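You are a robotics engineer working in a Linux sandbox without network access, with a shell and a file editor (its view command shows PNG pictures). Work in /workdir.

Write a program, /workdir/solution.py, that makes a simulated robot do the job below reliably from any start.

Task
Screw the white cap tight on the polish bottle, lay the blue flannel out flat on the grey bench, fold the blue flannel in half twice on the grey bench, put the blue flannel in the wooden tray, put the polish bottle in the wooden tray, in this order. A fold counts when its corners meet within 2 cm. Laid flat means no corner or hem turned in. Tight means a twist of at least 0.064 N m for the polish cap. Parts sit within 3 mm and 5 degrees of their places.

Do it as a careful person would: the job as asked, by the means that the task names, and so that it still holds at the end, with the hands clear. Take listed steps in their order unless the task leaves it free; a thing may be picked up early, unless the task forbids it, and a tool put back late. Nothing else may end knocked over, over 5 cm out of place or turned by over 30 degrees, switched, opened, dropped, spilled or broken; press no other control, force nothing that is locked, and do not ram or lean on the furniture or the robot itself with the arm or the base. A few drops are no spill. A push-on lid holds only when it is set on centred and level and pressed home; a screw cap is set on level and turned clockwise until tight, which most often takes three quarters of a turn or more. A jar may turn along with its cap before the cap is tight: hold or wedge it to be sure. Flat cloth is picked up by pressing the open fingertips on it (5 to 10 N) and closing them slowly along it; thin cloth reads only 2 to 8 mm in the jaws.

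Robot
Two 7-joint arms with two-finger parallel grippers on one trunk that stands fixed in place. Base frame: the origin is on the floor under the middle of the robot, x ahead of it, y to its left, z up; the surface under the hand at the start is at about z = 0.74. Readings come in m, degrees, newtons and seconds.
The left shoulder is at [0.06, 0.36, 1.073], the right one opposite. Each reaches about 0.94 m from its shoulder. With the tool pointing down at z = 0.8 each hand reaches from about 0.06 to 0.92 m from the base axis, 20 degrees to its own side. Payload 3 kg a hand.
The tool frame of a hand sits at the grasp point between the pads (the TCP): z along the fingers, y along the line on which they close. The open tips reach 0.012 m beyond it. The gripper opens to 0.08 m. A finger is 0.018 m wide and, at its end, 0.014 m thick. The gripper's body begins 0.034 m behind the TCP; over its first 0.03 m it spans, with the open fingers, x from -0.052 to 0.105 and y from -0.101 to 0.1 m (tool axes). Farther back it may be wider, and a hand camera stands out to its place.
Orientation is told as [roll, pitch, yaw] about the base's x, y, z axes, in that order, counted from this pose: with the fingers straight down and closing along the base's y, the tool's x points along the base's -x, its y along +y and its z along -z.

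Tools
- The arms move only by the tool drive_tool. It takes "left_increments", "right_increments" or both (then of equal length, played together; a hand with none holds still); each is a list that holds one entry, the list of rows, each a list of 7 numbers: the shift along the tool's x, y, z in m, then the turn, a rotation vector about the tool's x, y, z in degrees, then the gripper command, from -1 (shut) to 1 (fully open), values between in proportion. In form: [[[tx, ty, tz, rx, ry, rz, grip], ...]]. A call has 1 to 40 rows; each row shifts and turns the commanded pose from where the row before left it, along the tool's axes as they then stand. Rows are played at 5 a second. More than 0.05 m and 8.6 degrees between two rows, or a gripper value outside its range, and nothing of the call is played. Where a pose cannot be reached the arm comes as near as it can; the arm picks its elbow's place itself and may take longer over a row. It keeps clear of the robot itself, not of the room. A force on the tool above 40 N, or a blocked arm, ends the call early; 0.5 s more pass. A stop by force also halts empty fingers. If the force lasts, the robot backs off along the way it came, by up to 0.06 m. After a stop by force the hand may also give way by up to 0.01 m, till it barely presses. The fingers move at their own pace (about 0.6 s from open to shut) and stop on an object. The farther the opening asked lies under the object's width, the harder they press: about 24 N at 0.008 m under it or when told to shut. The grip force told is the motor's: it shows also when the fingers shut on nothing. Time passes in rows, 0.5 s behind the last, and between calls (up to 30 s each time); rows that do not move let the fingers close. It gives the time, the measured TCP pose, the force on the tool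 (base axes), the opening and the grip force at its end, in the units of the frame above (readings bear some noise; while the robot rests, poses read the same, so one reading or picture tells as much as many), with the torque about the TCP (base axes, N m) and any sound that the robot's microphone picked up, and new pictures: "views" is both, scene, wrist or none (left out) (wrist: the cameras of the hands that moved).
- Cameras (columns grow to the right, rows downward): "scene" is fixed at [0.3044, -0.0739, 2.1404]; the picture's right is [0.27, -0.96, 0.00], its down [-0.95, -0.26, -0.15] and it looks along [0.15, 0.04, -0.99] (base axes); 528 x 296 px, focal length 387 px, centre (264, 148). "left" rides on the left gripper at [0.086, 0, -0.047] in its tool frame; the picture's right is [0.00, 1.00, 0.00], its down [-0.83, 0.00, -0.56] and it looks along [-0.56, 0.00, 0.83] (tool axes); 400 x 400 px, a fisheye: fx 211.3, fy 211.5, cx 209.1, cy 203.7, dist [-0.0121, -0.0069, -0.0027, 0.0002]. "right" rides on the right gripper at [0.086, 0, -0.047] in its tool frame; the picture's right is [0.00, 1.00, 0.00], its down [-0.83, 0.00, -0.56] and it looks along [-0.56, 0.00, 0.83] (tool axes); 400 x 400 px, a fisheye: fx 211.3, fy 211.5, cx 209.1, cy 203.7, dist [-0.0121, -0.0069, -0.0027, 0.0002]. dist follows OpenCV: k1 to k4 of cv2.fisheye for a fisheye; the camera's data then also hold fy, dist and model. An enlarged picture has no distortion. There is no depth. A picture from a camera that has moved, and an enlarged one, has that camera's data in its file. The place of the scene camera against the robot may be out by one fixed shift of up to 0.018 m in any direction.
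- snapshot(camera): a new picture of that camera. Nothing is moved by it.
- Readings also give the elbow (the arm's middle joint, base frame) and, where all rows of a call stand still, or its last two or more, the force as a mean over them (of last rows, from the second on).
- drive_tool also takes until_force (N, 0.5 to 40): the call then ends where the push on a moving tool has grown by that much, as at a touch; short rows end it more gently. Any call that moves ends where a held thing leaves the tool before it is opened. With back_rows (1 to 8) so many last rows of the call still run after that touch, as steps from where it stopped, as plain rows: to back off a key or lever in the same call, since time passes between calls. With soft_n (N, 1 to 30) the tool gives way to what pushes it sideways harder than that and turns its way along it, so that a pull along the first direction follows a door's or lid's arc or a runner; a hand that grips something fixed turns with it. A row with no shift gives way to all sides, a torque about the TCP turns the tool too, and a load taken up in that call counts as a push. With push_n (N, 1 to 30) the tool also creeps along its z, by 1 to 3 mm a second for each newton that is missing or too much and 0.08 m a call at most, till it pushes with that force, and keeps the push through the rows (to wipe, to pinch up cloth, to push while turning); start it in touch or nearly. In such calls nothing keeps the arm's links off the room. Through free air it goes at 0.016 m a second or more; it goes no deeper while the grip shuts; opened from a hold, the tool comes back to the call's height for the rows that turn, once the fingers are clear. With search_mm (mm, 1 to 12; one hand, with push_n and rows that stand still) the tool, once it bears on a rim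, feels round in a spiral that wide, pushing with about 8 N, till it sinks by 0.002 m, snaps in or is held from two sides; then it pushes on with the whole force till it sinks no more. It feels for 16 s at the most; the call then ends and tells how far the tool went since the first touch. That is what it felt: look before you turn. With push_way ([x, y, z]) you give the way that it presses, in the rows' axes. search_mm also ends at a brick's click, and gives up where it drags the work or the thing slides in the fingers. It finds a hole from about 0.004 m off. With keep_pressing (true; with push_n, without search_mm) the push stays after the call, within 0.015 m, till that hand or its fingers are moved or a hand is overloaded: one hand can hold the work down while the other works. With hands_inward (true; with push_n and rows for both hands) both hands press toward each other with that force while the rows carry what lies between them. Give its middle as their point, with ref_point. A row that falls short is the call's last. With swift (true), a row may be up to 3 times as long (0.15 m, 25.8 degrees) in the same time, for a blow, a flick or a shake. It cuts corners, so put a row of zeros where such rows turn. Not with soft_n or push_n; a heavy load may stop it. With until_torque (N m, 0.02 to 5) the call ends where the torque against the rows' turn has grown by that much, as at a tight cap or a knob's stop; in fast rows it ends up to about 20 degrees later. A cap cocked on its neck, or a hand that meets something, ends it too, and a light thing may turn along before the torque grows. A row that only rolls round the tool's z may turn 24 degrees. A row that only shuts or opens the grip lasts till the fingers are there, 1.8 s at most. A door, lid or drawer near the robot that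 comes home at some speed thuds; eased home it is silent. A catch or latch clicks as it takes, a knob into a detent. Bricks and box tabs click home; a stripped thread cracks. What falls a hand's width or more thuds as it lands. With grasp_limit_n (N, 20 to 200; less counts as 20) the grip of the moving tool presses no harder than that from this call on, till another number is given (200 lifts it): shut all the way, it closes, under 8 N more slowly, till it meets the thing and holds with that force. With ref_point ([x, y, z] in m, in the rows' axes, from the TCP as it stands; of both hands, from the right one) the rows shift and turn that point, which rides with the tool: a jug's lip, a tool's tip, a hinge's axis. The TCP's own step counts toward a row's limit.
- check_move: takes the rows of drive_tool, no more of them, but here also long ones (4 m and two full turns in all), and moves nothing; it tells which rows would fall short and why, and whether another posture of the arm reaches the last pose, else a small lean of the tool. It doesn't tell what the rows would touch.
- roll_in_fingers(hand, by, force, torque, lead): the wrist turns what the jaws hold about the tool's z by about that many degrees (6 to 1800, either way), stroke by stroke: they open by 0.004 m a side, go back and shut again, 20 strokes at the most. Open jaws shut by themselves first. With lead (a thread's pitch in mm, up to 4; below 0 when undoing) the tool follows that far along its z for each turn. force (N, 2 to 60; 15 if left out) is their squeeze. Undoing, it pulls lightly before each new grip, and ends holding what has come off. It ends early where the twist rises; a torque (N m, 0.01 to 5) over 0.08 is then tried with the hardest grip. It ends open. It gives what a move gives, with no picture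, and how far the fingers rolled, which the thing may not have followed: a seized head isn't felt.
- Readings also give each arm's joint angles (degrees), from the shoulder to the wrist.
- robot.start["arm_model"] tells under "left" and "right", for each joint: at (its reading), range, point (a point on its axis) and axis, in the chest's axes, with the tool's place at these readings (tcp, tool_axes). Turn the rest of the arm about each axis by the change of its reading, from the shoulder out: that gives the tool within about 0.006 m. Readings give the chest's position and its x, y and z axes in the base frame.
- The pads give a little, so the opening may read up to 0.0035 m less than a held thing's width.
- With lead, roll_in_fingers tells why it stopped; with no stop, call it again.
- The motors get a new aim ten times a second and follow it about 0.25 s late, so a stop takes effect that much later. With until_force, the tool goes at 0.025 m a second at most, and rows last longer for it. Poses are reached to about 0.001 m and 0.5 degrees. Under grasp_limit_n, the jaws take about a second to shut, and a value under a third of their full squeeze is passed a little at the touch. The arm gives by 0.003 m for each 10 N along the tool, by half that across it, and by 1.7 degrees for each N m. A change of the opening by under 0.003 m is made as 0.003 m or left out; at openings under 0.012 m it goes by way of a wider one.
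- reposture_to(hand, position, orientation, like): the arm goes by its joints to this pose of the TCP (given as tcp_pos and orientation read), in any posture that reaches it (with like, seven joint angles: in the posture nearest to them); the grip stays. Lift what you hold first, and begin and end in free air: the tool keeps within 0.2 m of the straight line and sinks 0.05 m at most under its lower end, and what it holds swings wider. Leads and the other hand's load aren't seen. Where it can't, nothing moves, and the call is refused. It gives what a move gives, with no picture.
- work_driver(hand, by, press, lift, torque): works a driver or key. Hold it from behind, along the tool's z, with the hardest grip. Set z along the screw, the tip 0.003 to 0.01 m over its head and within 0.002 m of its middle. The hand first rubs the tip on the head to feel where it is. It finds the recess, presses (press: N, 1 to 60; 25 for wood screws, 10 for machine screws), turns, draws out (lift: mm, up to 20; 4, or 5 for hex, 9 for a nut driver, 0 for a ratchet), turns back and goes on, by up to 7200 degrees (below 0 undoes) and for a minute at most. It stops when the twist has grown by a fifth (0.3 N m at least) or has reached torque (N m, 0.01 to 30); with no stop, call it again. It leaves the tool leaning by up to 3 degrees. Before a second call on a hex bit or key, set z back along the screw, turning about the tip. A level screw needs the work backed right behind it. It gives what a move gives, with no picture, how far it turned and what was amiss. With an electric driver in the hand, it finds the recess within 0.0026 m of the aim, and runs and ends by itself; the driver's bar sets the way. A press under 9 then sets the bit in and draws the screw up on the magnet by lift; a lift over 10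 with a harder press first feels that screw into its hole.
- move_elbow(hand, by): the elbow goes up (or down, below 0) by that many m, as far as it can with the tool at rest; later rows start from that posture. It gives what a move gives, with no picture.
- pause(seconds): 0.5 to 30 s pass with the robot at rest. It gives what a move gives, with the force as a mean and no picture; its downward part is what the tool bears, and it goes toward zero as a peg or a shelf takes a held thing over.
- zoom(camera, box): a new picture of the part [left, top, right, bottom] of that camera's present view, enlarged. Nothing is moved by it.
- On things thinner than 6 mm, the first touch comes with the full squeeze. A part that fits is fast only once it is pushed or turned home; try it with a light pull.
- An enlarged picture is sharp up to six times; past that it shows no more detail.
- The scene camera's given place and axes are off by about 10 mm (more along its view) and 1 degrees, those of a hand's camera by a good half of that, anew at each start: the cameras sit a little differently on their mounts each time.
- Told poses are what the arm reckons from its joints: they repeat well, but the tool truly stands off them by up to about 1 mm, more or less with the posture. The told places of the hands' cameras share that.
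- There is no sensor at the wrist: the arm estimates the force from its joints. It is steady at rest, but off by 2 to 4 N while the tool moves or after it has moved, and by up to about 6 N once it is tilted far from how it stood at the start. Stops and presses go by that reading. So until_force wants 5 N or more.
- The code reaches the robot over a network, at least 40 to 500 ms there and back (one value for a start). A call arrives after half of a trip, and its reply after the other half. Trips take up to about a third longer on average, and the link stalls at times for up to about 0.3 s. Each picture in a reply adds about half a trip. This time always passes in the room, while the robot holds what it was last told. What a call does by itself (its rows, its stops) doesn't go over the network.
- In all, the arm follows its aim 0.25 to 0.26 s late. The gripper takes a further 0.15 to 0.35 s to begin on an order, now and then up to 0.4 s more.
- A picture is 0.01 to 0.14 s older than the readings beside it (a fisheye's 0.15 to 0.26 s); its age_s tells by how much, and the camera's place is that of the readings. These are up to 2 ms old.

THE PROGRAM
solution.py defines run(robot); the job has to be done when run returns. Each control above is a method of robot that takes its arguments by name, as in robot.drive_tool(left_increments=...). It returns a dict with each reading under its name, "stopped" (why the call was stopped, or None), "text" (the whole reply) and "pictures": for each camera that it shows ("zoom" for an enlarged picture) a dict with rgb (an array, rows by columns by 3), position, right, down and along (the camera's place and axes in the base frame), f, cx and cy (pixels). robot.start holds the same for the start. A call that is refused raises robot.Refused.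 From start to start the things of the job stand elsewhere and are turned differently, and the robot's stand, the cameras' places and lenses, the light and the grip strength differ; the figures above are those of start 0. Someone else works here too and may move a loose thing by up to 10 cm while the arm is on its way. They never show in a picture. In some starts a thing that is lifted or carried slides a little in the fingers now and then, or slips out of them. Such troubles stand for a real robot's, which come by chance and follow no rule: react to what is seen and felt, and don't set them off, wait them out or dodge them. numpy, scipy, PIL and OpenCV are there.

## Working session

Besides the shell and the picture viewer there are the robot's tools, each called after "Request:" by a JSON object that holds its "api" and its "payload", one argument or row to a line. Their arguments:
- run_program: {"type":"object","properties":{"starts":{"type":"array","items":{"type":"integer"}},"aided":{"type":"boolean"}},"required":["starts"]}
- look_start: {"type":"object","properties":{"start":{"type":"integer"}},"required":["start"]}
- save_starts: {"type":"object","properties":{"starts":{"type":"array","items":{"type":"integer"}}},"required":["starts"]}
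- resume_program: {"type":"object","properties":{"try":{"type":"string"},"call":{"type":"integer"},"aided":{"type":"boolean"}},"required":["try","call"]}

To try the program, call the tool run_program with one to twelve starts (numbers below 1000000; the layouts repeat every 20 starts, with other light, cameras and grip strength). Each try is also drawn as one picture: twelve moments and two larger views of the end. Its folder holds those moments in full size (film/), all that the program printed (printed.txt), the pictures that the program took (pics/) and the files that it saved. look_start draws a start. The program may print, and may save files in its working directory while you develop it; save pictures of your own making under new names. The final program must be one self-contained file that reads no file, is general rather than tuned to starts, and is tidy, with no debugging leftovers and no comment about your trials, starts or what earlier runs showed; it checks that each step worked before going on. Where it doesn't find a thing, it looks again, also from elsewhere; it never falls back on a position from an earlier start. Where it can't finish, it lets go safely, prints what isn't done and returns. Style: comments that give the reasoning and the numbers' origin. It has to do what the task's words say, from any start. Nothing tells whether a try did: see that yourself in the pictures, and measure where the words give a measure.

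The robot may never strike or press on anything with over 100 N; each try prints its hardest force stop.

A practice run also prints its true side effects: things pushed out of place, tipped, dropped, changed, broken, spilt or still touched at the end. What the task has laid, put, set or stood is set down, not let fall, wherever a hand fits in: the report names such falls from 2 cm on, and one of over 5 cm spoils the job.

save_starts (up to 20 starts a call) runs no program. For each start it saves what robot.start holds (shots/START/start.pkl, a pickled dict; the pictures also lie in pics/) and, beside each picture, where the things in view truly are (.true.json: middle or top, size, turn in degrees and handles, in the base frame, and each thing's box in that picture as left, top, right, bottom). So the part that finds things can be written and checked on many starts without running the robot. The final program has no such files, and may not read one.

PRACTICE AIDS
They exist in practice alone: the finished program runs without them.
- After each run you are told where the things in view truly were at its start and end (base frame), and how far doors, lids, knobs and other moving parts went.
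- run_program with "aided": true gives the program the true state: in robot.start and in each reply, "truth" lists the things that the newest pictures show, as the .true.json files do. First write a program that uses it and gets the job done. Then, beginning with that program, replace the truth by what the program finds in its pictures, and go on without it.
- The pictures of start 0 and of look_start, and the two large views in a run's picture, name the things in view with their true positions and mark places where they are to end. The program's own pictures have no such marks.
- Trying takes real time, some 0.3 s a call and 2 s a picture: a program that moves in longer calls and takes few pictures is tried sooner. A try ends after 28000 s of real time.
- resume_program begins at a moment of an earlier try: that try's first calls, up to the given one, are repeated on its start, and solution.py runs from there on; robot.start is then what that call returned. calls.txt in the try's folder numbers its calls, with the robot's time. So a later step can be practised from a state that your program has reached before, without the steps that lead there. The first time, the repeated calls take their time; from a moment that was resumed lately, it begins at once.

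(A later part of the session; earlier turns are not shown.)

```bash
cd /workdir; sed -n 1,260p src/c_cloth.py
```

```text
# ---------------------------------------------------------------- looking

PARK = {LEFT: (0.38, 0.33), RIGHT: (0.40, -0.55)}
SURVEY = 1.115          # TCP height from which a hand's camera takes in the whole flannel
HOVER = 0.86            # TCP height for a last look at a corner; the heap is up to 0.08 high


class Eyes:
    def __init__(self, arms):
        self.arms = arms
        self.error = {h: np.zeros(6) for h in HANDS}
        self.pads, self.white = dict.fromkeys(HANDS), {}

    def corrected(self, hand, picture):
        return remounted(dict(picture, tool=tool_axes(self.arms.pose[hand])), self.error[hand])

    def picture(self, hand):
        """The picture that came with the last move, or a new one."""
        reply = self.arms.reply
        if hand not in reply.get("pictures", {}):
            reply = self.arms.robot.snapshot(camera=hand)
        return self.corrected(hand, reply["pictures"][hand])

    def enlarged(self, hand, picture, middle, radius, z=BENCH):
        ring = [[*(np.asarray(middle)[:2] + radius * heading(a)), z] for a in range(0, 360, 30)]
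        pixels = project(picture, ring)
        size = int(np.clip(np.ptp(pixels, axis=0).max(), 66, 300))
        left, top = np.clip((pixels.min(0) + pixels.max(0) - size) / 2, 0, 400 - size).astype(int).tolist()
        reply = self.arms.robot.zoom(camera=hand, box=[left, top, left + size, top + size])
        return self.corrected(hand, reply["pictures"]["zoom"])

    def calibrate(self):
        """Finds each camera's true place and the bench's colour in it. Returns the last pictures."""
        taken = {h: [] for h in HANDS}
        # low enough for the pads to stand against the bench, and turned so that the background changes
        for x, y, z, yaw in [(0.44, 0.27, 0.97, 0), (0.40, 0.20, 0.95, -10), (0.42, 0.22, 0.95, 25),
                             (0.60, 0.30, 0.96, 35), (0.56, 0.20, 0.97, 5), (0.44, 0.20, 1.10, 0),
                             (0.62, 0.22, 0.95, 20), (0.38, 0.30, 0.95, 45), (0.44, 0.20, 1.10, 0)]:
            self.arms.must({h: [(pose((x, SIDE[h] * y - 0.05), z, -SIDE[h] * yaw), 0.08)] for h in HANDS},
                           look=True)
            for hand in HANDS:
                taken[hand].append(self.picture(hand))
                pads = z > 1 and not self.pads[hand] and find_pads(taken[hand], self.arms.pose[hand][:3])
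                if pads:
                    error, _, misfit = fit_mount(pads)
                    if misfit < 11:
                        self.pads[hand], self.error[hand] = pads, error
            if all(self.pads.values()):
                break
        pictures = {h: self.picture(h) for h in HANDS}
        for hand in HANDS:
            plan = Plan([pictures[hand]], (0.65, -0.15), (0.2, 0.35), grain=0.003)
            tint = plan.tint(0)[plan.seen]
            white = np.median(tint, 0)
            for width in (0.25, 0.15, 0.08):
                white = np.median(tint[np.abs(tint - white).max(1) < width], 0)
            self.white[hand] = white
        return pictures

    def survey(self, hand, middle, radius, yaw=None, aside=0.0):
        """Takes the hand's camera over a place. Returns its picture."""
        arms = self.arms
        yaw = arms.pose[hand][3] if yaw is None else yaw
        while not yaw_fits(hand, middle, yaw, 30):
            yaw -= np.sign(yaw - bearing(outward(hand, middle))) * 10
        # the camera sees 20 degrees behind itself, 0.14 m from this height, and rides 0.086 m behind the TCP
        goal = pose(middle + heading(yaw) * (0.086 - max(0.06, radius - 0.13)) + heading(yaw + 90) * aside, SURVEY, yaw)
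        while not in_reach(hand, goal):
            goal = moved(goal, 0.01 * outward(hand, goal) * (-1 if stretch(hand, goal) > 0.4 else 1))
        arms.must({hand: [moved(arms.pose[hand], z=max(CLEAR, arms.pose[hand][2])), goal]}, turn=8.4, look=True)
        return self.picture(hand)


# ---------------------------------------------------------------- the flannel

SHORT, LONG = 0.314, 0.392      # the flannel's sides
INSET = 0.029                   # from a corner's tip to the middle of a pinch: both fingertips lie on the cloth
SPAN = 0.034                    # opening for that pinch
HELD = 0.0015                   # two plies read 0.002 or more, empty jaws 0.001 or less


class Hold:
    """A pinched corner: `twist` is the hand's yaw less the bearing of the corner's bisector."""

    def __init__(self, twist, span):
        self.twist, self.span = twist, span


class Flannel:
    def __init__(self, arms, eyes, site):
        self.arms, self.eyes, self.site = arms, eyes, site
        self.middle, self.radius = site.flannel, 0.2

    def park(self, hand):
        here = self.arms.pose[hand]
        yaw = here[3] if yaw_fits(hand, PARK[hand], here[3], 25) else 0
        if np.linalg.norm(here[:2] - PARK[hand]) > 0.02:
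            self.arms.must({hand: [moved(here, z=max(here[2], CLEAR + 0.05)), pose(PARK[hand], 1.0, yaw)]})

    def look(self, yaw=None, aside=0.0):
        """The flannel's outline, seen by the right hand from above."""
        self.park(LEFT)
        for _ in range(4):
            self.picture = picture = self.eyes.survey(RIGHT, self.middle, self.radius, yaw, aside)
            white = self.eyes.white[RIGHT]
            rough = flannel_outline(Plan([picture], self.middle, 0.4, grain=0.002), white)
            if rough is None:
                raise Failed("the flannel is not to be seen")
            middle, radius = cv2.minEnclosingCircle(rough.astype("f4"))
            whole = open_view(picture, on_bench(middle + (rough - middle) * 1.06)).all()
            self.middle, self.radius = np.array(middle), radius + 0.02
            if whole:
                break
        sharp = self.eyes.enlarged(RIGHT, picture, self.middle, self.radius)
        self.plan = Plan([picture, sharp], self.middle, self.radius + 0.02)
        outline = flannel_outline(self.plan, white)
        keep('look', self.plan.rgb.astype('u1'), self.plan.origin, outline)  # DEV
        return outline

    def close_look(self, hand, xy, z=BENCH + 0.002):
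        """The outline round a place in the hand's present picture."""
        plan = Plan([self.eyes.picture(hand)], xy, 0.1, z)
        outline = flannel_outline(plan, self.eyes.white[hand])
        keep('near', plan.rgb.astype('u1'), plan.origin, outline)  # DEV
        if outline is None:
            raise Failed("the flannel is not where it was")
        return outline

    def corner_near(self, hand, tip, within=0.06):
        near = [c for c in holds_on(self.close_look(hand, tip), tip) if np.linalg.norm(c.tip - tip) < within]
        return min(near, key=lambda c: c.flaw + np.linalg.norm(c.tip - tip) / 0.015, default=None)

    def press(self, hand, q, lowest=BENCH + TIPS - 0.004):
        """Sets the fingertips down on what lies under pose q."""
        arms = self.arms
        start = max(q[2], lowest + 0.014)
        arms.must({hand: [moved(q, z=start + 0.02), moved(q, z=start)]})
        arms.go({hand: [moved(q, z=lowest)]}, step=0.002, until_force=5)

    def stroke(self, hand, by, opening, push):
        """Opens or shuts the jaws slowly while the tips press on the cloth and the hand moves `by`."""
        here, before = self.arms.pose[hand], self.arms.opening[hand]
        count = max(4, int(abs(opening - before) / 0.004))
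        path = [(moved(here, by * k / count), before + (opening - before) * k / count) for k in range(count + 1)]
        return self.arms.go({hand: [None] + path}, push_n=push)

    def pinch(self, hand, tip, way, twist, inset=INSET, span=SPAN):
        """Pinches up the cloth at a corner. The hand moves inward by half the opening as it
        shuts, so that the rest of the cloth stays where it is. True if the jaws hold it."""
        arms = self.arms
        q = pose(tip + inset * way, 0.76, twist + bearing(way))
        q[3] = arms.pose[hand][3] + wrap(q[3] - arms.pose[hand][3])
        arms.must({hand: [(moved(q, z=0.82), span)]})
        self.press(hand, q)
        self.stroke(hand, way * span / 2, 0.0, 7)
        arms.must({hand: [moved(arms.pose[hand], up=0.025)]})
        return arms.width[hand] > HELD

    def way_over(self, hand, corner, twist):
        yaw = min((bearing(corner.way) + twist + k for k in (-360, 0, 360)),
                  key=lambda y: abs(SIDE[hand] * (y - bearing(outward(hand, corner.tip))) + 45))
        above = pose(corner.tip + INSET * corner.way, HOVER, yaw)
        here = self.arms.pose[hand]
        return [(moved(here, z=max(here[2], HOVER)), SPAN), moved(above, z=max(HOVER, min(here[2], 0.95))), above]

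    def take(self, hand, corner, twists):
        """Tries to pinch a corner with each hand yaw in turn, looking closely before each try."""
        for twist in twists:
            path = self.way_over(hand, corner, twist)
            if not self.arms.can({hand: path}):
                continue
            self.arms.must({hand: path}, look=True)
            corner = self.corner_near(hand, corner.tip)
            if corner is None:
                return None
            print('take', hand, twist, _r(corner.tip), _r(corner.way), corner.flaw); cloth()  # DEV
            if self.pinch(hand, corner.tip, corner.way, twist):
                return Hold(twist, SPAN)
        return None

    def unpinch(self, hand, way, span):
        """Sets a pinch down and undoes it: the opening fingertips spread the cloth out again."""
        arms = self.arms
        # coming down inward turns the dangling tip outward, so that it isn't tucked under
        here = moved(arms.pose[hand], way * 0.02, z=BENCH + TIPS + 0.004)
        arms.must({hand: [here]}, step=0.005)
        arms.go({hand: [moved(here, z=BENCH + TIPS - 0.004)]}, step=0.002, until_force=5)
        self.stroke(hand, -way * (span / 2 + 0.034), span, 5)
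        arms.must({hand: [moved(arms.pose[hand], up=0.04)]})

    def choose_pair(self, outline, tried):
        """Two places with a short hem between them, for the left and the right hand."""
        holds = holds_on(outline, SHOULDER[LEFT][:2])
        if area(outline) > 0.7 * SHORT * LONG:
            sheet = Sheet(outline)
            return [min(holds, key=lambda c: np.linalg.norm(c.tip - sheet.corners[k]))
                    for k in (0, 1 if sheet.length > sheet.width else 3)]

        def cost(pair):
            a, b = pair
            chord, askew = np.linalg.norm(a.tip - b.tip), abs(wrap(bearing(b.tip - a.tip) + 90))
            between = (a.index - b.index) % len(outline) * 0.001
            # one free hem runs straight and is about as long as the short side
            hem = min(behind + 8 * (1 - chord / length) + max(0, 0.26 - length, length - 0.33) / 0.05
                      for length, behind in ((between, 0), (len(outline) * 0.001 - between, 2)))
            failed = sum(np.linalg.norm(c.tip - tip) < 0.02 for c in pair for tip in tried)
            return (a.flaw + b.flaw + askew / 90 + hem + np.linalg.norm(a.tip - SHOULDER[LEFT][:2]) / 0.05
                    + 2 * failed + 100 * (askew > 115) + 1000 * max(0, 0.15 - chord))

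        return min(((a, b) for a in holds for b in holds if a.index != b.index), key=cost)

    def bring_near(self, corner):
        """The right hand drags a corner to where the left one reaches it."""
        site = self.site
        hold = self.take(RIGHT, corner, (90, 0))
        if hold:
            here = self.arms.pose[RIGHT]
            goal = np.array([site.front + 0.09, site.left - 0.04])
            goal = here[:2] + unit(goal - here[:2]) * min(np.linalg.norm(goal - here[:2]),
                                                          np.linalg.norm(here[:2] - SHOULDER[LEFT][:2]) - 0.72)
            self.arms.must({RIGHT: [pose(goal, 0.775, here[3]), pose(goal, 0.764, here[3])]}, step=0.03)
            self.unpinch(RIGHT, heading(here[3] - hold.twist), hold.span)

    def hang_and_lay(self, a, b):
        arms, site = self.arms, self.site
        holds = {RIGHT: self.take(RIGHT, b, (0, -90))}
        if not holds[RIGHT]:
            return
        here = arms.pose[RIGHT]
        twists = (-90, 0) if holds[RIGHT].twist == 0 else (0, -90)
        aside = unit(unit(b.tip - a.tip) + [0, -1.5])
        for shift in (0, 0.04, 0.04, 0.04):
            here = moved(here, shift * aside)
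            arms.must({RIGHT: [moved(here, z=0.80, lean=-30 * aside)]}, step=0.025)
            path = self.way_over(LEFT, a, twists[0])
            if arms.can({LEFT: path + [moved(path[-1], 0.03 * a.way, z=0.76)]}):
                break
        holds[LEFT] = self.take(LEFT, a, twists)
        if not holds[LEFT]:
            self.park(LEFT)
            arms.must({RIGHT: [moved(here, z=0.764)]})
            self.unpinch(RIGHT, heading(here[3] - holds[RIGHT].twist), SPAN)
            return
        # Up and round until the hands stand side by side, leaning apart so that the arms keep clear.
        start = {h: arms.pose[h] for h in HANDS}
        middle, gap = (start[LEFT] + start[RIGHT])[:2] / 2, (start[LEFT] - start[RIGHT])[:2]
        yaw = {h: -135 * SIDE[h] + holds[h].twist for h in HANDS}
        hang = np.array([max(site.front - 0.02, 0.25), site.left - SHORT / 2])
        paths = {h: [] for h in HANDS}
        for share, z, lean in [(0, 0.82, 15), (0.15, 0.95, 22), (0.55, 1.08, 22), (1, 1.13, 10)]:
            across = heading(bearing(gap) + min(1, 1.6 * share) * wrap(90 - bearing(gap)))
            apart = np.linalg.norm(gap) + share * max(0, 0.23 - np.linalg.norm(gap))
            for h in HANDS:
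                paths[h].append(pose(middle + share * (hang - middle) + SIDE[h] * across * apart / 2, z,
                                     start[h][3] + share * (yaw[h] - start[h][3]),
                                     -SIDE[h] * unit(across + [0, 1.5]) * (lean if share or h == LEFT else 28)))
        arms.must(paths, step=0.035)
        arms.go({RIGHT: [moved(arms.pose[RIGHT], (0, arms.pose[LEFT][1] - 0.37 - arms.pose[RIGHT][1]))]},
                step=0.004, until_force=7)
```

```bash
cd /workdir; sed -n 260,500p src/c_cloth.py
```

```text
                step=0.004, until_force=7)
        apart = arms.pose[LEFT][1] - arms.pose[RIGHT][1] - 0.004
        depth = LONG if apart < 0.295 else SHORT
        print('apart', apart, arms.width)  # DEV
        y = {LEFT: site.left - 0.035, RIGHT: site.left - 0.035 - apart}
        end = site.front + 0.02 + depth - 0.035
        while reaching(LEFT, pose((end + 0.015, y[LEFT]), 0.755, 0), 17) is None:
            end -= 0.005
        x = hang[0]
        way = [(x, BENCH + depth - 0.03), (x, BENCH + depth - 0.14), (x + 0.08, BENCH + depth - 0.21),
               (end - 0.04, 0.788), (end, 0.777)]
        # close to the trunk the fingers point back, or the elbows would have to fold too far
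        paths = {h: [pose((x, y[h]), z, yaw[h], (-np.clip((0.35 - x) * 220, 0, 22), 0)) for x, z in way]
                 for h in HANDS}
        lean = reaching(LEFT, pose((end + 0.015, y[LEFT]), 0.755, 0), 17)[4:]
        paths[LEFT][-2:] = [moved(q, lean=lean) for q in paths[LEFT][-2:]]
        arms.must(paths, step=0.03)
        for hand in HANDS:
            self.unpinch(hand, heading(-135 * SIDE[hand]), holds[hand].span)
        self.middle, self.radius = np.array([end - depth / 2 + 0.03, (y[LEFT] + y[RIGHT]) / 2]), 0.27

    def rub(self, hand, start, end):
        """Drags the top ply from one place to another under the shut fingertips."""
        arms = self.arms
        yaw = fitting_yaw(hand, start, -90 * SIDE[hand] + bearing(outward(hand, start)), 0)
        leans = [reaching(hand, pose(xy, BENCH + TIPS, yaw), 17) for xy in (start, end)]
        q = pose(start, 0.768, yaw, max((r[4:] for r in leans), key=np.linalg.norm))
        arms.must({hand: [(moved(arms.pose[hand], z=max(arms.pose[hand][2], CLEAR)), 0.0), moved(q, z=CLEAR)]})
        self.press(hand, q)
        arms.go({hand: [None, moved(arms.pose[hand], end - start)]}, step=0.005, push_n=5)
        arms.must({hand: [moved(arms.pose[hand], z=HOVER)]}, look=True)

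    def turn_out(self, sheet, k):
        """Frees a corner that is tucked under. Dragged inward, the top ply rolls off the tip,
        which sticks to the bench; then the tip itself is drawn back to its place."""
        goal, gap = sheet.corners[k], sheet.gaps[k]
        way = unit(unit(sheet.corners[k - 1] - goal) + unit(sheet.corners[k - 3] - goal))
        hand = RIGHT if reaching(RIGHT, pose(goal, BENCH + TIPS, 0), 12) is not None else LEFT
        self.park(OTHER[hand])
        self.rub(hand, goal + way * (2 * gap + 0.022), goal + way * (4 * gap + 0.035))
        corner = self.corner_near(hand, goal + way * (2 * gap + 0.013))
        if corner is not None:
            self.rub(hand, corner.tip + 0.011 * corner.way, goal + 0.008 * way)

    def draw_on(self, sheet, by):
        """Slides the flannel farther onto the bench under the open fingertips, at its far hem."""
        arms = self.arms
        start = sheet.corners[2:].mean(0) - 0.022 * sheet.ahead
        q = pose(start, 0.768, 0)
        lean = reaching(RIGHT, moved(q, (by, 0), z=BENCH + TIPS), way=np.array([1.0, 0]))[4:]
        arms.must({RIGHT: [(moved(q, z=CLEAR, lean=lean), 0.08)]}, turn=8.4)
        self.press(RIGHT, moved(q, lean=lean))
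        arms.go({RIGHT: [None, moved(arms.pose[RIGHT], (by, 0))]}, step=0.008, push_n=7)
        arms.must({RIGHT: [moved(arms.pose[RIGHT], z=HOVER)]})

    def spread(self, tries=8):
        """Lays the flannel flat with its long sides pointing away. Returns it as a Sheet."""
        mended, tried, laid = 0, [], False
        for _ in range(tries):
            outline = self.look()
            cloth('look')  # DEV
            sheet = Sheet(outline)
            sharp = [c.tip for c in corners_of(outline) if c.flaw < 1.5]
            # a corner that has only slid inward keeps its sharp tip; one that is turned in is cut off
            tucks = [gap * all(np.linalg.norm(tip - corner) > 0.015 for tip in sharp)
                     for gap, corner in zip(sheet.gaps, sheet.corners)]
            print('# sheet', _r([sheet.length, sheet.width, sheet.dent]), _r(sheet.gaps), _r(tucks), _r(sheet.corners))  # DEV
            whole = abs(sheet.length - LONG) < 0.012 and abs(sheet.width - SHORT) < 0.012 and sheet.dent < 0.01
            short_of = self.site.front + 0.015 + LONG - sheet.corners[2:, 0].min()
            if laid and short_of > 0.008 and abs(sheet.width - SHORT) < 0.02 and sheet.length > 0.17:
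                laid = False
                self.draw_on(sheet, short_of + 0.005)
            elif whole and max(tucks) < 0.006:
                return sheet
            elif whole and mended < 3 and max(tucks) < 0.045:
                mended += 1
                self.turn_out(sheet, int(np.argmax(tucks)))
            else:
                a, b = self.choose_pair(outline, tried)
                mended, laid = 0, in_reach(LEFT, pose(a.tip + (INSET + SPAN / 2) * a.way, 0.752, 0))
                if laid:
                    tried += [a.tip, b.tip]
                    self.hang_and_lay(a, b)
                else:
                    self.bring_near(a)
        raise Failed("the flannel is not laid flat")

    # ------------------------------------------------------------ folding

    def measure(self, sheet):
        """Two more looks, one from beside the last and one turned round, tell how the camera
        is tilted and turned on its mount, and so the corners' places to about a millimetre."""
        yaw = self.arms.pose[RIGHT][3]
        views = [(self.picture, sheet.corners)]
        to_body = np.sign(heading(yaw + 90) @ (SHOULDER[RIGHT][:2] + [0.45, 0] - sheet.middle))
        turned = yaw + 180 * np.sign(bearing(outward(RIGHT, sheet.middle)) + 45 - yaw)
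        for yaw, aside in ((yaw, 0.17 * to_body), (turned, 0)):
            corners = Sheet(self.look(yaw, aside)).corners
            views.append((self.picture, corners))
        error, corners, misfit = fit_mount(self.eyes.pads[RIGHT], views)
        C = cloth('flat')[:, :2]; C = C[np.argsort([(bearing(p - C.mean(0)) - 90) % 360 for p in C])]  # DEV
        keep('views', self.eyes.pads[RIGHT], views)  # DEV
        print('# mount', _r(1000 * error, 1), round(misfit, 1), _r(1000 * (corners - C), 0))  # DEV
        self.eyes.error[RIGHT] = error
        sheet.place(corners)

    def drape(self, drop, end, line, drag, leans_up, leans_down):
        """Lifts the middle line, which both hands hold, till the halves hang together `drop` long.
        Turns it to the bearing `line` and lays them down so that its middle ends at `end`."""
        arms, start = self.arms, dict(self.arms.pose)
        middle, gap = (start[LEFT] + start[RIGHT])[:2] / 2, (start[LEFT] - start[RIGHT])[:2]
        way, top = heading(line - 90), BENCH + TIPS + drop + V.get('extra', 0.01)
        begin = end - way * (drop + drag)

        def both(xy, z, share, leans):
            turn = share * wrap(line - bearing(gap))
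            half = heading(bearing(gap) + turn) * np.linalg.norm(gap) / 2
            wanted = [pose(xy + SIDE[h] * half, z, start[h][3] + turn, (0, -SIDE[h] * lean))
                      for h, lean in zip(HANDS, leans)]
            return {h: kept_over(reaching(h, q), RIM + 0.004 if h == LEFT else BENCH + 0.004)
                    for h, q in zip(HANDS, wanted)}

        first = np.array([15, leans_up[1]])
        lift = [both(middle + (begin - middle) * k, top, k, first + (leans_up - first) * k)
                for k in (0, 0.25, 0.5, 0.75, 1)]
        # the last stretch drags the hems, which draws out whatever has turned under
        lay = [both(begin + way * gone, z, 1, leans_up + np.subtract(leans_down, leans_up) * down) for gone, z, down in [
            (0.35 * drop, top - 0.3 * drop, 0.2), (0.8 * drop, top - 0.72 * drop, 0.6),
            (drop + 0.02, 0.78, 0.95), (drop + drag, 0.765, 1)]]
        arms.must({h: [stage[h] for stage in lift] for h in HANDS}, step=0.025, turn=6, look=True)
        cloth('hang')  # DEV
        arms.must({h: [stage[h] for stage in lay] for h in HANDS}, step=0.018, look=True)
        cloth('down')  # DEV
        self.middle, self.radius = end - way * drop / 2, np.hypot(drop, np.linalg.norm(gap) + 0.04) / 2 + 0.02

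    def fold_once(self, sheet):
        """Pinches up the middle line at both hems, and lays the fold down beside the tray."""
        arms, site = self.arms, self.site
        self.measure(sheet)
        # The sides are a little out of square, so the line lies between the hems' way and the square one.
        hems = unit(sheet.corners[0] + sheet.corners[3] - sheet.corners[1] - sheet.corners[2])
        across = unit(0.6 * hems + 0.4 * sheet.left)
        span = 0.046
        grasp = {h: pose(sheet.middle - 0.0015 * sheet.ahead + SIDE[h] * across * (sheet.width / 2 - 0.016),
                         BENCH + TIPS, bearing(across) - 180 * (h == LEFT)) for h in HANDS}
        grasp[LEFT] = reaching(LEFT, grasp[LEFT], 21, -across)
        if grasp[LEFT] is None:
            raise Failed("the flannel lies out of the left hand's reach")
        arms.must({h: [(moved(grasp[h], z=0.95), span), moved(grasp[h], z=0.80), moved(grasp[h], z=0.763)]
                   for h in HANDS}, turn=8.4)
        for hand in HANDS:
            arms.go({hand: [moved(grasp[hand], z=0.748)]}, step=0.002, until_force=5)
        for hand in (RIGHT, LEFT):
            self.stroke(hand, np.zeros(2), 0.0, 7)
        arms.must({h: [moved(arms.pose[h], up=0.012)] for h in HANDS})
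        if min(arms.width.values()) < HELD:
            raise Failed("a pinch at the flannel's middle missed")
        # The left hand ends in front of the right one; they lean apart to keep the arms clear.
        self.drape(LONG / 2, np.array([site.fold_from + SHORT / 2, site.left - 0.03]), 176, 0.04, (45, 15), (11, 9))
        arms.must({h: [(None, 0.03)] * 3 + [moved(arms.pose[h], z=CLEAR)] for h in HANDS})

    def scoop(self, hand, edge, inward, yaw, span, tilt):
        """Grasps all plies at an edge. One fingertip stands on the cloth; the other, tilted down
        onto the bench 0.005 m outside, sweeps the edge up against it. Returns the edge's place."""
        arms = self.arms
        sine = np.sin(np.radians(tilt))
        z = BENCH + TIPS + (span / 2 + 0.014) * sine
        offset = inward * (span / 2 - 0.005 - TIPS * sine)
        above = pose(edge + offset, 0.83, yaw, inward * tilt)
        here = arms.pose[hand]
        arms.must({hand: [(moved(here, z=max(here[2], CLEAR)), span), moved(above, z=max(CLEAR, min(here[2], 0.93))),
                          above]}, turn=8.4, look=True)
        outline = self.close_look(hand, edge, BENCH + 0.004)
        edge = edge_along(outline, edge + 0.03 * inward, -inward)
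        q = pose(edge + offset, z, yaw, inward * tilt)
        arms.must({hand: [moved(q, up=0.04), moved(q, up=0.018)]})
        arms.go({hand: [moved(q, up=-0.008)]}, step=0.002, until_force=5)
        here, count = arms.pose[hand], int(span / 0.004)
        sweep = [(moved(here, inward * span / 2 * k / count, up=-span / 2 * sine * k / count), span * (1 - k / count))
                 for k in range(count + 1)]
        arms.go({hand: [None] * 2 + sweep + [None] * 2}, push_n=7)
        arms.must({hand: [moved(arms.pose[hand], up=0.02, lean=(0, 0))]}, look=True)
        cloth('scoop')  # DEV
        return edge

    def fold_again(self, sheet):
        """Lifts the middle line once more: at the open side both plies, at the folded side the top one."""
        arms, tray = self.arms, self.site.tray
        ahead, left, span = sheet.ahead, sheet.left, 0.046
        edge = edge_along(sheet.outline, sheet.corners[1:3].mean(0) + 0.03 * left + V['off'] * ahead, -left)
        fold = edge_along(sheet.outline, edge + 0.1 * left, left)
        self.scoop(RIGHT, edge, left, bearing(ahead), V['span2'], 1.8)
        arms.must({RIGHT: [kept_over(moved(arms.pose[RIGHT], z=0.765, lean=left * V['lean']), BENCH + 0.004)]})
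        grasp = reaching(LEFT, pose(fold - 0.022 * left, BENCH + TIPS, bearing(left) - 180, -10 * left), 15, -left)
        if grasp is None:
            raise Failed("the flannel lies out of the left hand's reach")
        arms.must({LEFT: [(moved(grasp, 0.06 * left, z=CLEAR), span), moved(grasp, z=0.80)]}, turn=8.4)
        self.press(LEFT, moved(grasp, z=0.77))
        self.stroke(LEFT, np.zeros(2), 0.0, 7)
        arms.must({LEFT: [moved(arms.pose[LEFT], up=0.015)]}, look=True)
        cloth('pinch')  # DEV
        if min(arms.width.values()) < HELD:
            raise Failed("a pinch at the flannel's middle missed")
        # It is laid square to the tray, as far along it as the left hand reaches.
        beside, along = -TRAY[1] / 2 - 0.055, TRAY[0] / 2 - 0.03
        while reaching(LEFT, pose(tray.at(along, beside), 0.765, 0), 17) is None:
            along -= 0.005
        if along > 0.025 and along < 0.12:
            along = 0.025
        end = tray.at(along, beside - np.linalg.norm((arms.pose[LEFT] - arms.pose[RIGHT])[:2]) / 2)
        self.drape(SHORT / 2, end, bearing(tray.across), V['drag'], (15, V['lean']), (12, V['lean']))
        arms.must({h: [(None, 0.03)] * 3 + [moved(arms.pose[h], -0.02 * arms.pose[h][4:] / 20, z=CLEAR)] for h in HANDS})

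    def into_tray(self, sheet):
        """Draws the folded flannel over the tray's rim by its closed side, toward one end of the tray."""
        arms, tray = self.arms, self.site.tray
        room = TRAY / 2 - 0.005
        goal = tray.at(np.sign(tray.local(sheet.middle)[0]) * (room[0] - sheet.length / 2 - 0.018), 0)
        # pulled in line with its middle it doesn't turn
        edge = edge_along(sheet.outline, sheet.middle, unit(goal - sheet.middle))
        end = tray.at(tray.local(goal + edge - sheet.middle)[0], room[1] - 0.012)
        hand = min(HANDS, key=lambda h: max(stretch(h, pose(xy, BENCH + TIPS, 0)) for xy in (edge, end)))
        self.park(OTHER[hand])
        edge = self.scoop(hand, edge, -sheet.left, bearing(sheet.ahead), 0.055, V['tilt'])
        here = arms.pose[hand]
        held = (edge - here[:2]) @ sheet.left
        print('# transfer', hand, held, _r(end))  # DEV
        end = pose(end - held * tray.across, 0.772, bearing(tray.along))
        way = (end - here)[:2]
        arms.must({hand: [moved(here, 0.08 * way, z=V['zt']), moved(end, -0.55 * way, z=V['zt'])]}, step=0.012, look=True)
        cloth('half')  # DEV
        arms.must({hand: [moved(end, -0.25 * way, z=0.80), moved(end, 0.008 * tray.across, z=0.79), end]}, step=0.012, look=True)
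        cloth('down')  # DEV
        arms.must({hand: [(moved(end, tray.across * 0.02 * k / 4), 0.036 * k / 4) for k in range(1, 5)] + [None] * 2
                   + [moved(end, tray.across * 0.02, z=CLEAR)]}, step=0.02)
        self.middle, self.radius = goal, 0.15
```

```bash
cd /workdir; for f in hook site0 exp exp030 exp_fold_conv st keeps pm mock; do echo "#### $f"; cat dev/$f.py; done
```

```text
#### hook

import time as _time, pickle as _pickle, os as _os, sys as _sys
_L=[]; _D=[]; TRUTH={}
def print(*a):
    _L.append(" ".join(str(x) for x in a)); open("log.txt","w").write("\n".join(_L)+"\n")
def _r(v,n=3): return np.round(np.asarray(v,float),n).tolist()
def _see(r):
    for t in r.get('truth') or []: TRUTH[t['name']]=t
def cloth(tag=''):
    f=TRUTH.get('blue flannel')
    if not f: return None
    C=np.array(f['own_corners'])
    print('S',tag,C.tolist(),f['lies_open'],f['top_z'],'sides',[round(float(np.linalg.norm(C[i]-C[(i+1)%4])),3) for i in range(4)]); return C
def keep(tag,*things):
    _D.append((tag,things,dict(TRUTH))); _pickle.dump(_D,open('keep.pkl','wb'))
class Spy:
    def __init__(s,robot): s.r=robot; s.start=robot.start; s.Refused=robot.Refused; s.n=0; s.t=robot.start.get('time_s',0); _see(robot.start)
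    def __getattr__(s,name):
        def call(**kw):
            t0=_time.time(); r=getattr(s.r,name)(**kw); s.n+=1; _see(r)
            for k,p in (r.get('pictures') or {}).items(): cv2.imwrite('c%03d_%s.jpg'%(s.n,k),p['rgb'][:,:,::-1],[1,92])
            f=_sys._getframe(1)
            while f.f_code.co_name in('go','must','can'): f=f.f_back
            tag='%d %s:%s'%(s.n,f.f_code.co_name,f.f_lineno)
            ex=' | '.join(l for l in r['text'].split('\n') if not l.startswith(('left_','right_','chest','time_s','left joints','right joints','stopped','stops so far')))
            if name=='check_move': print(tag,'check',ex[:200])
            elif 'time_s' in r and 'left_tcp_pos' in r:
                hs=[h for h in HANDS if h+'_increments' in kw or kw.get('hand')==h] or HANDS
                print(tag,'t%.0f+%.1f(%.0f)'%(r['time_s'],r['time_s']-s.t,_time.time()-t0),*['%s%s%s w%.1f F%s'%(h[0],_r(r[h+'_tcp_pos']),np.round(r[h+'_orientation']).astype(int).tolist(),1000*r[h+'_width'],np.round(r[h+'_contact_force']).astype(int).tolist()) for h in hs],(r['stopped'] or '')[:110],ex[:220]); s.t=r['time_s']
            return r
        return call
#### site0
class Site0:
    def __init__(s):
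        b=TRUTH['grey bench']['top']; t=TRUTH['care tray']; s.front=b[0]-.435; s.right=b[1]-.71
        s.tray=Tray(t['top'][:2],t['yaw']+90); s.left=s.tray.right-0.02
        s.flannel=np.array(TRUTH['blue flannel']['centre'][:2])
        x=s.tray.middle[0]-0.16-0.14
        while x>0.3 and reaching(LEFT,pose((x+SHORT,s.left-0.06),0.77,0),22) is None: x-=0.005
        s.fold_from=max(s.front+0.02,0.36,x)
def begin(robot):
    robot=Spy(robot); arms=Arms(robot); eyes=Eyes(arms); eyes.calibrate(); print('cal',{h:_r(1000*e,1) for h,e in eyes.error.items()},eyes.white)
    site=Site0(); return arms,eyes,site,Flannel(arms,eyes,site)
START=int(_os.getcwd().split('start')[-1])
V={}
#### exp
def run(robot):
    arms,eyes,site,F=begin(robot); v=(START//20)%12
    V.update(drag=[0.04,0.08][v%2],off=0.0,span2=[0.045,0.035,0.045][v//2%3],lean=[28,28,34][v//2%3],tilt=6.5,zt=[0.818,0.828][v//6])
    print('# variant',V,site.fold_from)
    try:
        sheet=F.spread(6); F.fold_once(sheet); sheet=Sheet(F.look()); cloth('fold1')
        print('# sheet', _r([sheet.length, sheet.width, sheet.dent]), _r(sheet.gaps), _r(sheet.corners))
        V['extra']=[0.01,0.025][v//6]
        F.fold_again(sheet); sheet=Sheet(F.look()); C=cloth('fold2')
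        print('# sheet', _r([sheet.length, sheet.width, sheet.dent]), _r(sheet.gaps), _r(sheet.corners))
        F.into_tray(sheet); F.look(); cloth('tray')
    except Failed as e: print('FAILED',e)
#### exp030
def rel():
    c=TRUTH['polish cap']; b=TRUTH['polish bottle']
    print('S cap',c['centre'],c['foot_top_z'],'bot',b['centre'],b['yaw'],b['tilt'],'rel',(c['yaw']-b['yaw'])%360)
def run(robot):
    robot=Spy(robot); arms=Arms(robot); eyes=Eyes(arms); pics=eyes.calibrate(); keep('over',pics,eyes.white)
    t=np.array(TRUTH['care tray']['top'][:2]); b=np.array(TRUTH['polish bottle']['centre'][:2])
    robot.snapshot(camera='scene')
    try:
        H=RIGHT if t[1]<-0.05 else LEFT; O=LEFT if H==RIGHT else RIGHT
        arms.must({O:[pose(PARK[O],1.0,0)]}); keep('tray',eyes.survey(H,t,0.2),eyes.white[H])
        c=np.array(TRUTH['polish cap']['centre'][:2]) if 'polish cap' in TRUTH else None
        if c is None: return
        H=max(HANDS,key=lambda h:min(min(d-0.30,0.78-d) for d in (np.linalg.norm(p-SHOULDER[h][:2]) for p in (b,c)))); O=LEFT if H==RIGHT else RIGHT
        arms.must({O:[pose(PARK[O],1.0,0)]})
        yaw=fitting_yaw(H,c,bearing(b-c),0); yaw=yaw if yaw is not None else bearing(b-c)+25*np.sign(-bearing(b-c))
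        print('# hand',H,'dist',np.linalg.norm(b-c),yaw)
        arms.must({H:[(pose(c,0.95,yaw),0.06),pose(c,0.84,yaw)]},look=True); keep('cap',eyes.picture(H),eyes.white[H],arms.pose[H])
        if not arms.go({H:[pose(c,0.80,yaw)]},until_force=5,look=True): return
        keep('cap',eyes.picture(H),eyes.white[H],arms.pose[H])
        arms.must({H:[(None,0.046)]})
        if not arms.go({H:[pose(c,0.755,yaw)]},step=0.005,until_force=6): return
        arms.must({H:[(None,0.0)]}); arms.must({H:[moved(arms.pose[H],z=0.89)]},step=0.03)
        az=bearing(outward(H,b)); y0=az+(105 if H==LEFT else 195)
        arms.must({H:[moved(arms.pose[H],yaw=y0)]},turn=20)
        arms.must({H:[pose(b,0.89,y0)]},look=True); keep('neck',eyes.picture(H),eyes.white[H],arms.pose[H])
        b=np.array(TRUTH['polish bottle']['centre'][:2])
        arms.must({H:[pose(b,0.875,y0),pose(b,0.862,y0)]},step=0.01)
        arms.go({H:[None]*3},push_n=10,search_mm=3); robot.snapshot(camera='scene'); rel()
        for k,(push,by) in enumerate([(12,290),(12,290),(12,290),(30,60),(30,60)]):
            if k:
                arms.must({H:[(None,0.04)]}); arms.must({H:[moved(arms.pose[H],up=0.003)]}); p=arms.pose[H]
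                arms.must({H:[moved(p,yaw=y0)]},turn=20); arms.must({H:[pose(p[:2],0.8475,y0)]}); arms.must({H:[(None,0.0)]})
            p=arms.pose[H]
            arms.go({H:[None]*(2 if push<20 else 5)+[moved(p,yaw=y0-by)]},turn=20 if push<20 else 10,push_n=push,look=True); rel()
            print('# torque',arms.reply[H+'_ft_torque'])
        arms.must({H:[(None,0.04)]}); p=arms.pose[H]; arms.must({H:[pose(p[:2],0.875,p[3]),(None,0.0)]}); arms.go({H:[moved(arms.pose[H],z=0.85)]},step=0.002,until_force=5)
        arms.must({H:[(moved(arms.pose[H],z=0.89),0.07)]},look=True); keep('capped',eyes.picture(H),eyes.white[H],arms.pose[H]); rel()
        arms.must({H:[pose((0.44,SIDE[H]*0.2-0.05),1.10,0)],O:[pose((0.44,SIDE[O]*0.2-0.05),1.10,0)]},look=True); keep('over2',{h:eyes.picture(h) for h in HANDS},eyes.white)
    except Failed as e: print('FAILED',e)
#### exp_fold_conv
def fold_exp(F,corners,v):
    arms=F.arms
    N={LEFT:corners[0],RIGHT:corners[1]}; T={LEFT:corners[3],RIGHT:corners[2]}
    u=unit(corners[3].tip+corners[2].tip-corners[0].tip-corners[1].tip); w=np.array([-u[1],u[0]])
    H={}
    H[RIGHT]=F.take(RIGHT,N[RIGHT],(90,0))
    if not H[RIGHT]: return
    H[LEFT]=F.take(LEFT,N[LEFT],(0,-90) if H[RIGHT].twist else (-90,0))
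    if not H[LEFT]: return
    C=cloth('pinched')
    P={h:arms.pose[h].copy() for h in HANDS}
    zend,short,pitch,wipe=[(0.785,0.0,0,0),(0.80,0.0,0,0),(0.775,0.0,0,0.05),(0.79,0.01,30,0),(0.785,0.0,0,0.05),(0.79,0.0,45,0)][v]
    Q={}
    for h in HANDS:
        off=P[h][:2]-N[h].tip; Q[h]=T[h].tip-(off@u+short)*u+(off@w)*w
    path=[(0.25,0.86),(0.5,0.895),(0.75,0.86),(0.93,zend+0.02),(1,zend)]
    def E(h,xy,z,s=1): 
        q=pose(xy,z,P[h][3],-u*pitch*s*(h==RIGHT)); return reaching(h,q,30) if h==LEFT else q
    arms.must({h:[E(h,P[h][:2]+s*(Q[h]-P[h][:2]),z,s) for s,z in path] for h in HANDS},step=0.025,look=True); cloth('held')
    arms.must({h:[(None,0.04)]*3 for h in HANDS},look=True); cloth('opened')
    if wipe: arms.go({h:[E(h,Q[h]+0.005*u,0.768),E(h,Q[h]+wipe*u,0.768)] for h in HANDS},step=0.015)
    arms.must({h:[moved(arms.pose[h],0.01*u,z=0.88)] for h in HANDS})
    F.middle=F.middle+0.09*u; F.radius=0.21; F.look(); C=cloth('fold1')
def run(robot):
    arms,eyes,site,F=begin(robot)
    try:
        corners=F.spread(3)
        fold_exp(F,corners,(START//20)%6)
    except Failed as e: print('FAILED',e)
#### st
# compact summary: corner offsets (mm) from their mean, and the largest distance
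import sys,glob,re,numpy as np,ast
for f in sorted(glob.glob('/workdir/runs/'+sys.argv[1]+'/log.txt'),key=lambda f:int(f.split('start')[-1].split('/')[0])):
    print('==',f.split('/')[-2]); L=open(f).read().split('\n')
    for i,l in enumerate(L):
        m=re.match(r'S (\w+) (\[\[.*\]\]) (\S+) (\S+)',l)
        if m and re.match(sys.argv[2],m[1]):
            C=np.array(ast.literal_eval(m[2]))*1000; D=np.linalg.norm(C[:,None]-C[None],axis=-1); v=lambda d:'(%d,%d)'%tuple(np.round(d[:2]))
            if float(m[3])>0.7: s='sides %d %d %d %d'%(D[0,1],D[1,2],D[2,3],D[3,0])
            elif D.max()>250: s='0-3 %s 1-2 %s'%(v(C[0]-C[3]),v(C[1]-C[2]))
            else: s=' '.join(v(c-C[3]) for c in C[:3])+' at %s MAX %d'%(v(C[3]),D.max())
            print(' %-7s %s top%d z%s %s'%(m[1],m[3],1000*float(m[4])-740,','.join('%d'%z for z in C[:,2]-739.5),s),*re.findall(r' (w\d+\.\d)',L[i-1]))
        elif l.startswith(('FAILED',)) or (l.startswith('#') and len(sys.argv)>3 and re.search(sys.argv[3],l)): print(' ',l[:160])
        elif 'out of reach,' in l or 'above 40' in l: print(' ',l[:70], l[l.find('(row'):][:90])
#### keeps
import sys; sys.path.insert(0,'/workdir/dev')
import pickle,glob,cv2,numpy as np; from mont import mont
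cols=int(sys.argv[1]); size=int(sys.argv[2]); tags=sys.argv[3].split(','); ims=[];L=[]
for pat in sys.argv[4:]:
  sl=slice(None)
  if '@' in pat: pat,s=pat.split('@'); sl=eval('np.s_['+s+']')
  for f in sorted(glob.glob('/workdir/runs/'+pat+'/keep.pkl')):
    for k,(tag,th,T) in [e for e in enumerate(pickle.load(open(f,'rb'))) if e[1][0] in tags][sl]:
        rgb,org,out=th[:3]; g=th[3] if len(th)>3 else 0.001; im=rgb[:,:,::-1].copy(); H,W=im.shape[:2]
        im=np.ascontiguousarray(im.transpose(1,0,2)[::-1,::-1]); sc=size/max(H,W); im=cv2.resize(im,None,fx=sc,fy=sc,interpolation=cv2.INTER_AREA if sc<1 else cv2.INTER_CUBIC)
        px=lambda p:(int((H-(p[1]-org[1])/g)*sc),int((W-(p[0]-org[0])/g)*sc))
        if out is not None:
            for p in out[::8]: cv2.circle(im,px(p),0,(0,255,255),1)
        if 'blue flannel' in T:
            for i,p in enumerate(T['blue flannel']['own_corners']): cv2.circle(im,px(p),3,(0,0,255),1); cv2.putText(im,str(i),tuple(np.add(px(p),(-14+7*i,14))),0,0.33,(0,0,255))
        ims.append(im);L.append(f.split('/')[-2].replace('start','')+' %d %s'%(k,tag)+(' %.2f'%T['blue flannel']['lies_open'] if 'blue flannel' in T else ''))
mont(ims,'/workdir/dev/m.png',cols,1,L)
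#### pm
# montage of wrist pictures taken by calls whose log line matches a pattern
import sys; sys.path.insert(0,'/workdir/dev')
import glob,re,cv2,os,numpy as np; from mont import mont
cols=int(sys.argv[1]); sc=float(sys.argv[2]); pat=sys.argv[3]; crop=eval('np.s_['+sys.argv[4]+']'); ims=[];L=[]
for g in sys.argv[5:]:
  sl=slice(None)
  if '@' in g: g,s=g.split('@'); sl=eval('np.s_['+s+']')
  for f in sorted(glob.glob('/workdir/runs/'+g+'/log.txt')):
    d=os.path.dirname(f); got=[]
    for l in open(f):
        m=re.match(r'(\d+) (\S+)',l)
        if m and re.search(pat,l):
            for p in sorted(glob.glob(d+'/c%03d_*.jpg'%int(m[1]))): got.append((p,m[1]))
    for p,n in got[sl]:
        ims.append(cv2.resize(cv2.imread(p)[crop],None,fx=sc,fy=sc,interpolation=cv2.INTER_CUBIC)); L.append(d.split('start')[-1]+' '+os.path.basename(p)[1:6])
mont(ims,'/workdir/dev/m.png',cols,1,L)
#### mock
# kinematic stand-in for smoke tests: python3 dev/mock.py START
import sys,os,pickle,numpy as np,cv2
sys.path.insert(0,'/workdir/dev'); from lay import truth
from scipy.spatial.transform import Rotation as Rot
START=int(sys.argv[1]); d=f'/tmp/mock/start{START}'; os.makedirs(d,exist_ok=True); os.chdir(d)
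S={}; exec(compile(open('/workdir/solution.py').read(),'solution.py','exec'),S)
T=truth(START%20); st=pickle.load(open(f'/workdir/shots/{START%20}/start.pkl','rb'))
W=dict(cloth=np.array(T['blue flannel']['own_corners'])[[3,0,2],:2],bottle=np.array(T['polish bottle']['centre'][:2]),cap=np.array([*T['polish cap']['centre'][:2],.757]) if 'polish cap' in T else np.array([.44,.05,.757]),capped=False,turned=0)
tray=S['Tray'](T['care tray']['top'][:2],T['care tray']['yaw']+90); front=T['grey bench']['top'][0]-.435
def rect(c,yaw,l,w): u=S['heading'](yaw); v=S['leftward'](u); return np.array([c-u*l/2+v*w/2,c-u*l/2-v*w/2,c+u*l/2-v*w/2,c+u*l/2+v*w/2])
def render(p,n):
    px=np.stack(np.meshgrid(np.arange(n),np.arange(n)),-1); q=(px-[p['cx'],p['cy']])/p['f']
    if p.get('model'): r=np.linalg.norm(q,axis=-1,keepdims=True)+1e-9; v=np.dstack([q/r*np.sin(r),np.cos(r)])
    else: v=np.dstack([q,np.ones((n,n))])
    v=v@np.array([p['right'],p['down'],p['along']]); at=lambda z:p['position'][:2]+v[...,:2]*((z-p['position'][2])/np.minimum(v[...,2:],-1e-3))
    im=np.full((n,n,3),120,'u1'); im[at(.74)[...,0]<front]=(50,40,35); im[tray.outside(at(.765))<0]=(85,55,42)
    xy=at(.742); C=W['cloth']; sd=np.array([(xy-a)@S['leftward'](b-a) for a,b in zip(C,np.roll(C,-1,0))]); im[((sd>0).all(0)|(sd<0).all(0))&(xy[...,0]>front)]=(50,85,130)
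    im[np.linalg.norm(at(W['cap'][2])-W['cap'][:2],axis=-1)<.0125]=215
    for z in np.arange(.74,.826,.004): im[np.linalg.norm(at(z)-W['bottle'],axis=-1)<.021]=(95,45,12)
    im[np.linalg.norm(at(.845)-W['bottle'],axis=-1)<.011]=(95,45,12)
    im[np.linalg.norm(at(.848 if W['capped'] else .8455)-W['bottle'],axis=-1)<(.0125 if W['capped'] else .0082)]=215
    return im
class Robot:
    class Refused(Exception): pass
    def __init__(s):
        s.t=0; s.p={h:np.array(st[h+'_tcp_pos']) for h in S['HANDS']}; s.R={h:np.diag([-1.,1,-1]) for h in s.p}; s.w={h:.08 for h in s.p}; s.yaw={h:0. for h in s.p}; s.held={h:None for h in s.p}
        s.start=dict(st,**s.reply([])); s.start['pictures']=st['pictures']
    def cam(s,h):
        R=s.R[h]; return dict(position=s.p[h]+R@[.086,0,-.047],right=R@[0,1,0],down=R@[-.829,0,-.559],along=R@[-.559,0,.829],f=211.,fy=211.,cx=205.,cy=203.,dist=[0,0,0,0],model='fisheye')
    def reply(s,views,stopped=None,text=''):
        r=dict(time_s=s.t,stopped=stopped,text=text,pictures={})
        for h in s.p:
            r[h+'_tcp_pos']=s.p[h].copy(); r[h+'_orientation']=Rot.from_matrix(s.R[h]@np.diag([-1.,1,-1])).as_euler('xyz',degrees=True); r[h+'_width']=max(s.w[h],{'cap':.024,'bottle':.041,None:.003}[s.held[h]])
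            r[h+'_grasp_force']=0; r[h+'_contact_force']=[0,0,0]; r[h+'_ft_torque']=[0,0,0]
            j=S['SIDE'][h]*(s.yaw[h]-S['bearing'](S['outward'](h,s.p[h]))); r[h+'_joint angles']=[0]*6+[j]
            if not -209<j<119: print('JOINT7',h,round(j),sys._getframe(5).f_code.co_name)
            if h in views: c=s.cam(h); r['pictures'][h]=dict(c,rgb=render(c,400))
        C=W['cloth'] if len(W['cloth'])==4 else W['cloth'][[0,1,2,2]]
        r['truth']=[v for k,v in T.items() if k!='blue flannel']+[dict(T['blue flannel'],own_corners=np.c_[C,[.741]*4].tolist())]
        return r
    def drive_tool(s,views=None,**k):
        hs=[h for h in s.p if h+'_increments' in k]; stop=None
        for h in hs:
            rows=k[h+'_increments'][0]; assert 0<len(rows)<=40; s.t+=.2*len(rows)/len(hs)+.5
            for r in rows:
                r=np.array(r); assert np.linalg.norm(r[:3])<=.05 and abs(r[6])<=1+1e-9 and (np.linalg.norm(r[3:6])<=8.6 or (np.linalg.norm(np.r_[r[:3]*100,r[3:5]])<1e-3 and abs(r[5])<=24)),r
                s.p[h]=s.p[h]+s.R[h]@r[:3]; s.R[h]=s.R[h]@Rot.from_rotvec(r[3:6],degrees=True).as_matrix(); s.yaw[h]-=r[5]; s.w[h]=(r[6]+1)*.04
                onb=np.linalg.norm(s.p[h][:2]-W['bottle'])<.008; floor=.752
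                if s.w[h]<.02 and not s.held[h]:
                    if onb and s.p[h][2]<.83: s.held[h]='bottle'
                    elif np.linalg.norm(s.p[h]-W['cap'])<.012: s.held[h]='cap'
                if s.w[h]>{'cap':.026,'bottle':.043,None:0}[s.held[h]]: s.held[h]=None
                if s.held[h]=='bottle': W['bottle']=s.p[h][:2].copy(); floor=.815+.005*(tray.outside(W['bottle'])<0)
                if s.held[h]=='cap' and not W['capped']:
                    W['cap']=s.p[h]+[0,0,.002]
                    if onb and s.p[h][2]<.852: W['capped']=True
                if W['capped']: W['cap']=np.append(W['bottle'],.848)
                if onb and s.held[h]=='cap': floor=.8505 if W['turned']<200 else .8475; W['turned']+=r[5]
                elif onb and s.w[h]<.01 and not s.held[h]: floor=.861
                if s.p[h][2]<floor and (k.get('until_force') or k.get('push_n')):
                    s.p[h][2]=floor
                    if k.get('until_force'): stop='the push grew'; break
        return s.reply(hs if views else [],stop)
    def check_move(s,**k): return dict(text='ok')
    def snapshot(s,camera): return s.reply([camera]) if camera!='scene' else dict(s.reply([]),pictures=st['pictures'])
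    def pause(s,seconds): return s.reply([])
    def zoom(s,camera,box):
        c=s.cam(camera); q=(np.array([box[0]+box[2],box[1]+box[3]])/2-[c['cx'],c['cy']])/211; r=np.linalg.norm(q)+1e-9
        a=np.append(q/r*np.sin(r),np.cos(r))@np.array([c['right'],c['down'],c['along']]); rt=S['unit'](np.cross(c['down'],a))
        z=dict(position=c['position'],along=a,right=rt,down=np.cross(a,rt),cx=250.,cy=250.,f=250/np.tan((box[2]-box[0])/2/211)); return dict(s.reply([]),pictures={'zoom':dict(z,rgb=render(z,500))})
F=S['Flannel']; R=Robot()
def after(name,fn):
    old=getattr(F,name)
    def new(self,*a,**k): r=old(self,*a,**k); fn(self,*a); return r
    setattr(F,name,new)
after('bring_near',lambda f,c:W.update(cloth=W['cloth']+R.p['right'][:2]-c.tip))
after('hang_and_lay',lambda f,a,b:W.update(cloth=rect((R.p['left']+R.p['right'])[:2]/2-[.196,0],0,.389,.311)))
after('draw_on',lambda f,s,by:W.update(cloth=W['cloth']+[by,0]))
after('drape',lambda f,drop,end,line,*a:W.update(cloth=rect(f.middle,line-90,drop,.311 if drop>.17 else .196)))
after('into_tray',lambda f,*a:W.update(cloth=rect(f.middle,S['bearing'](tray.along),.157,.196)))
S['run'](R); print(START,'t=%.0f'%R.t)
if os.path.exists('log.txt'): print(*[l[:150] for l in open('log.txt').read().split('\n') if l.startswith(tuple(sys.argv[2:]) or ('FAILED','Not'))],sep='\n')
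```

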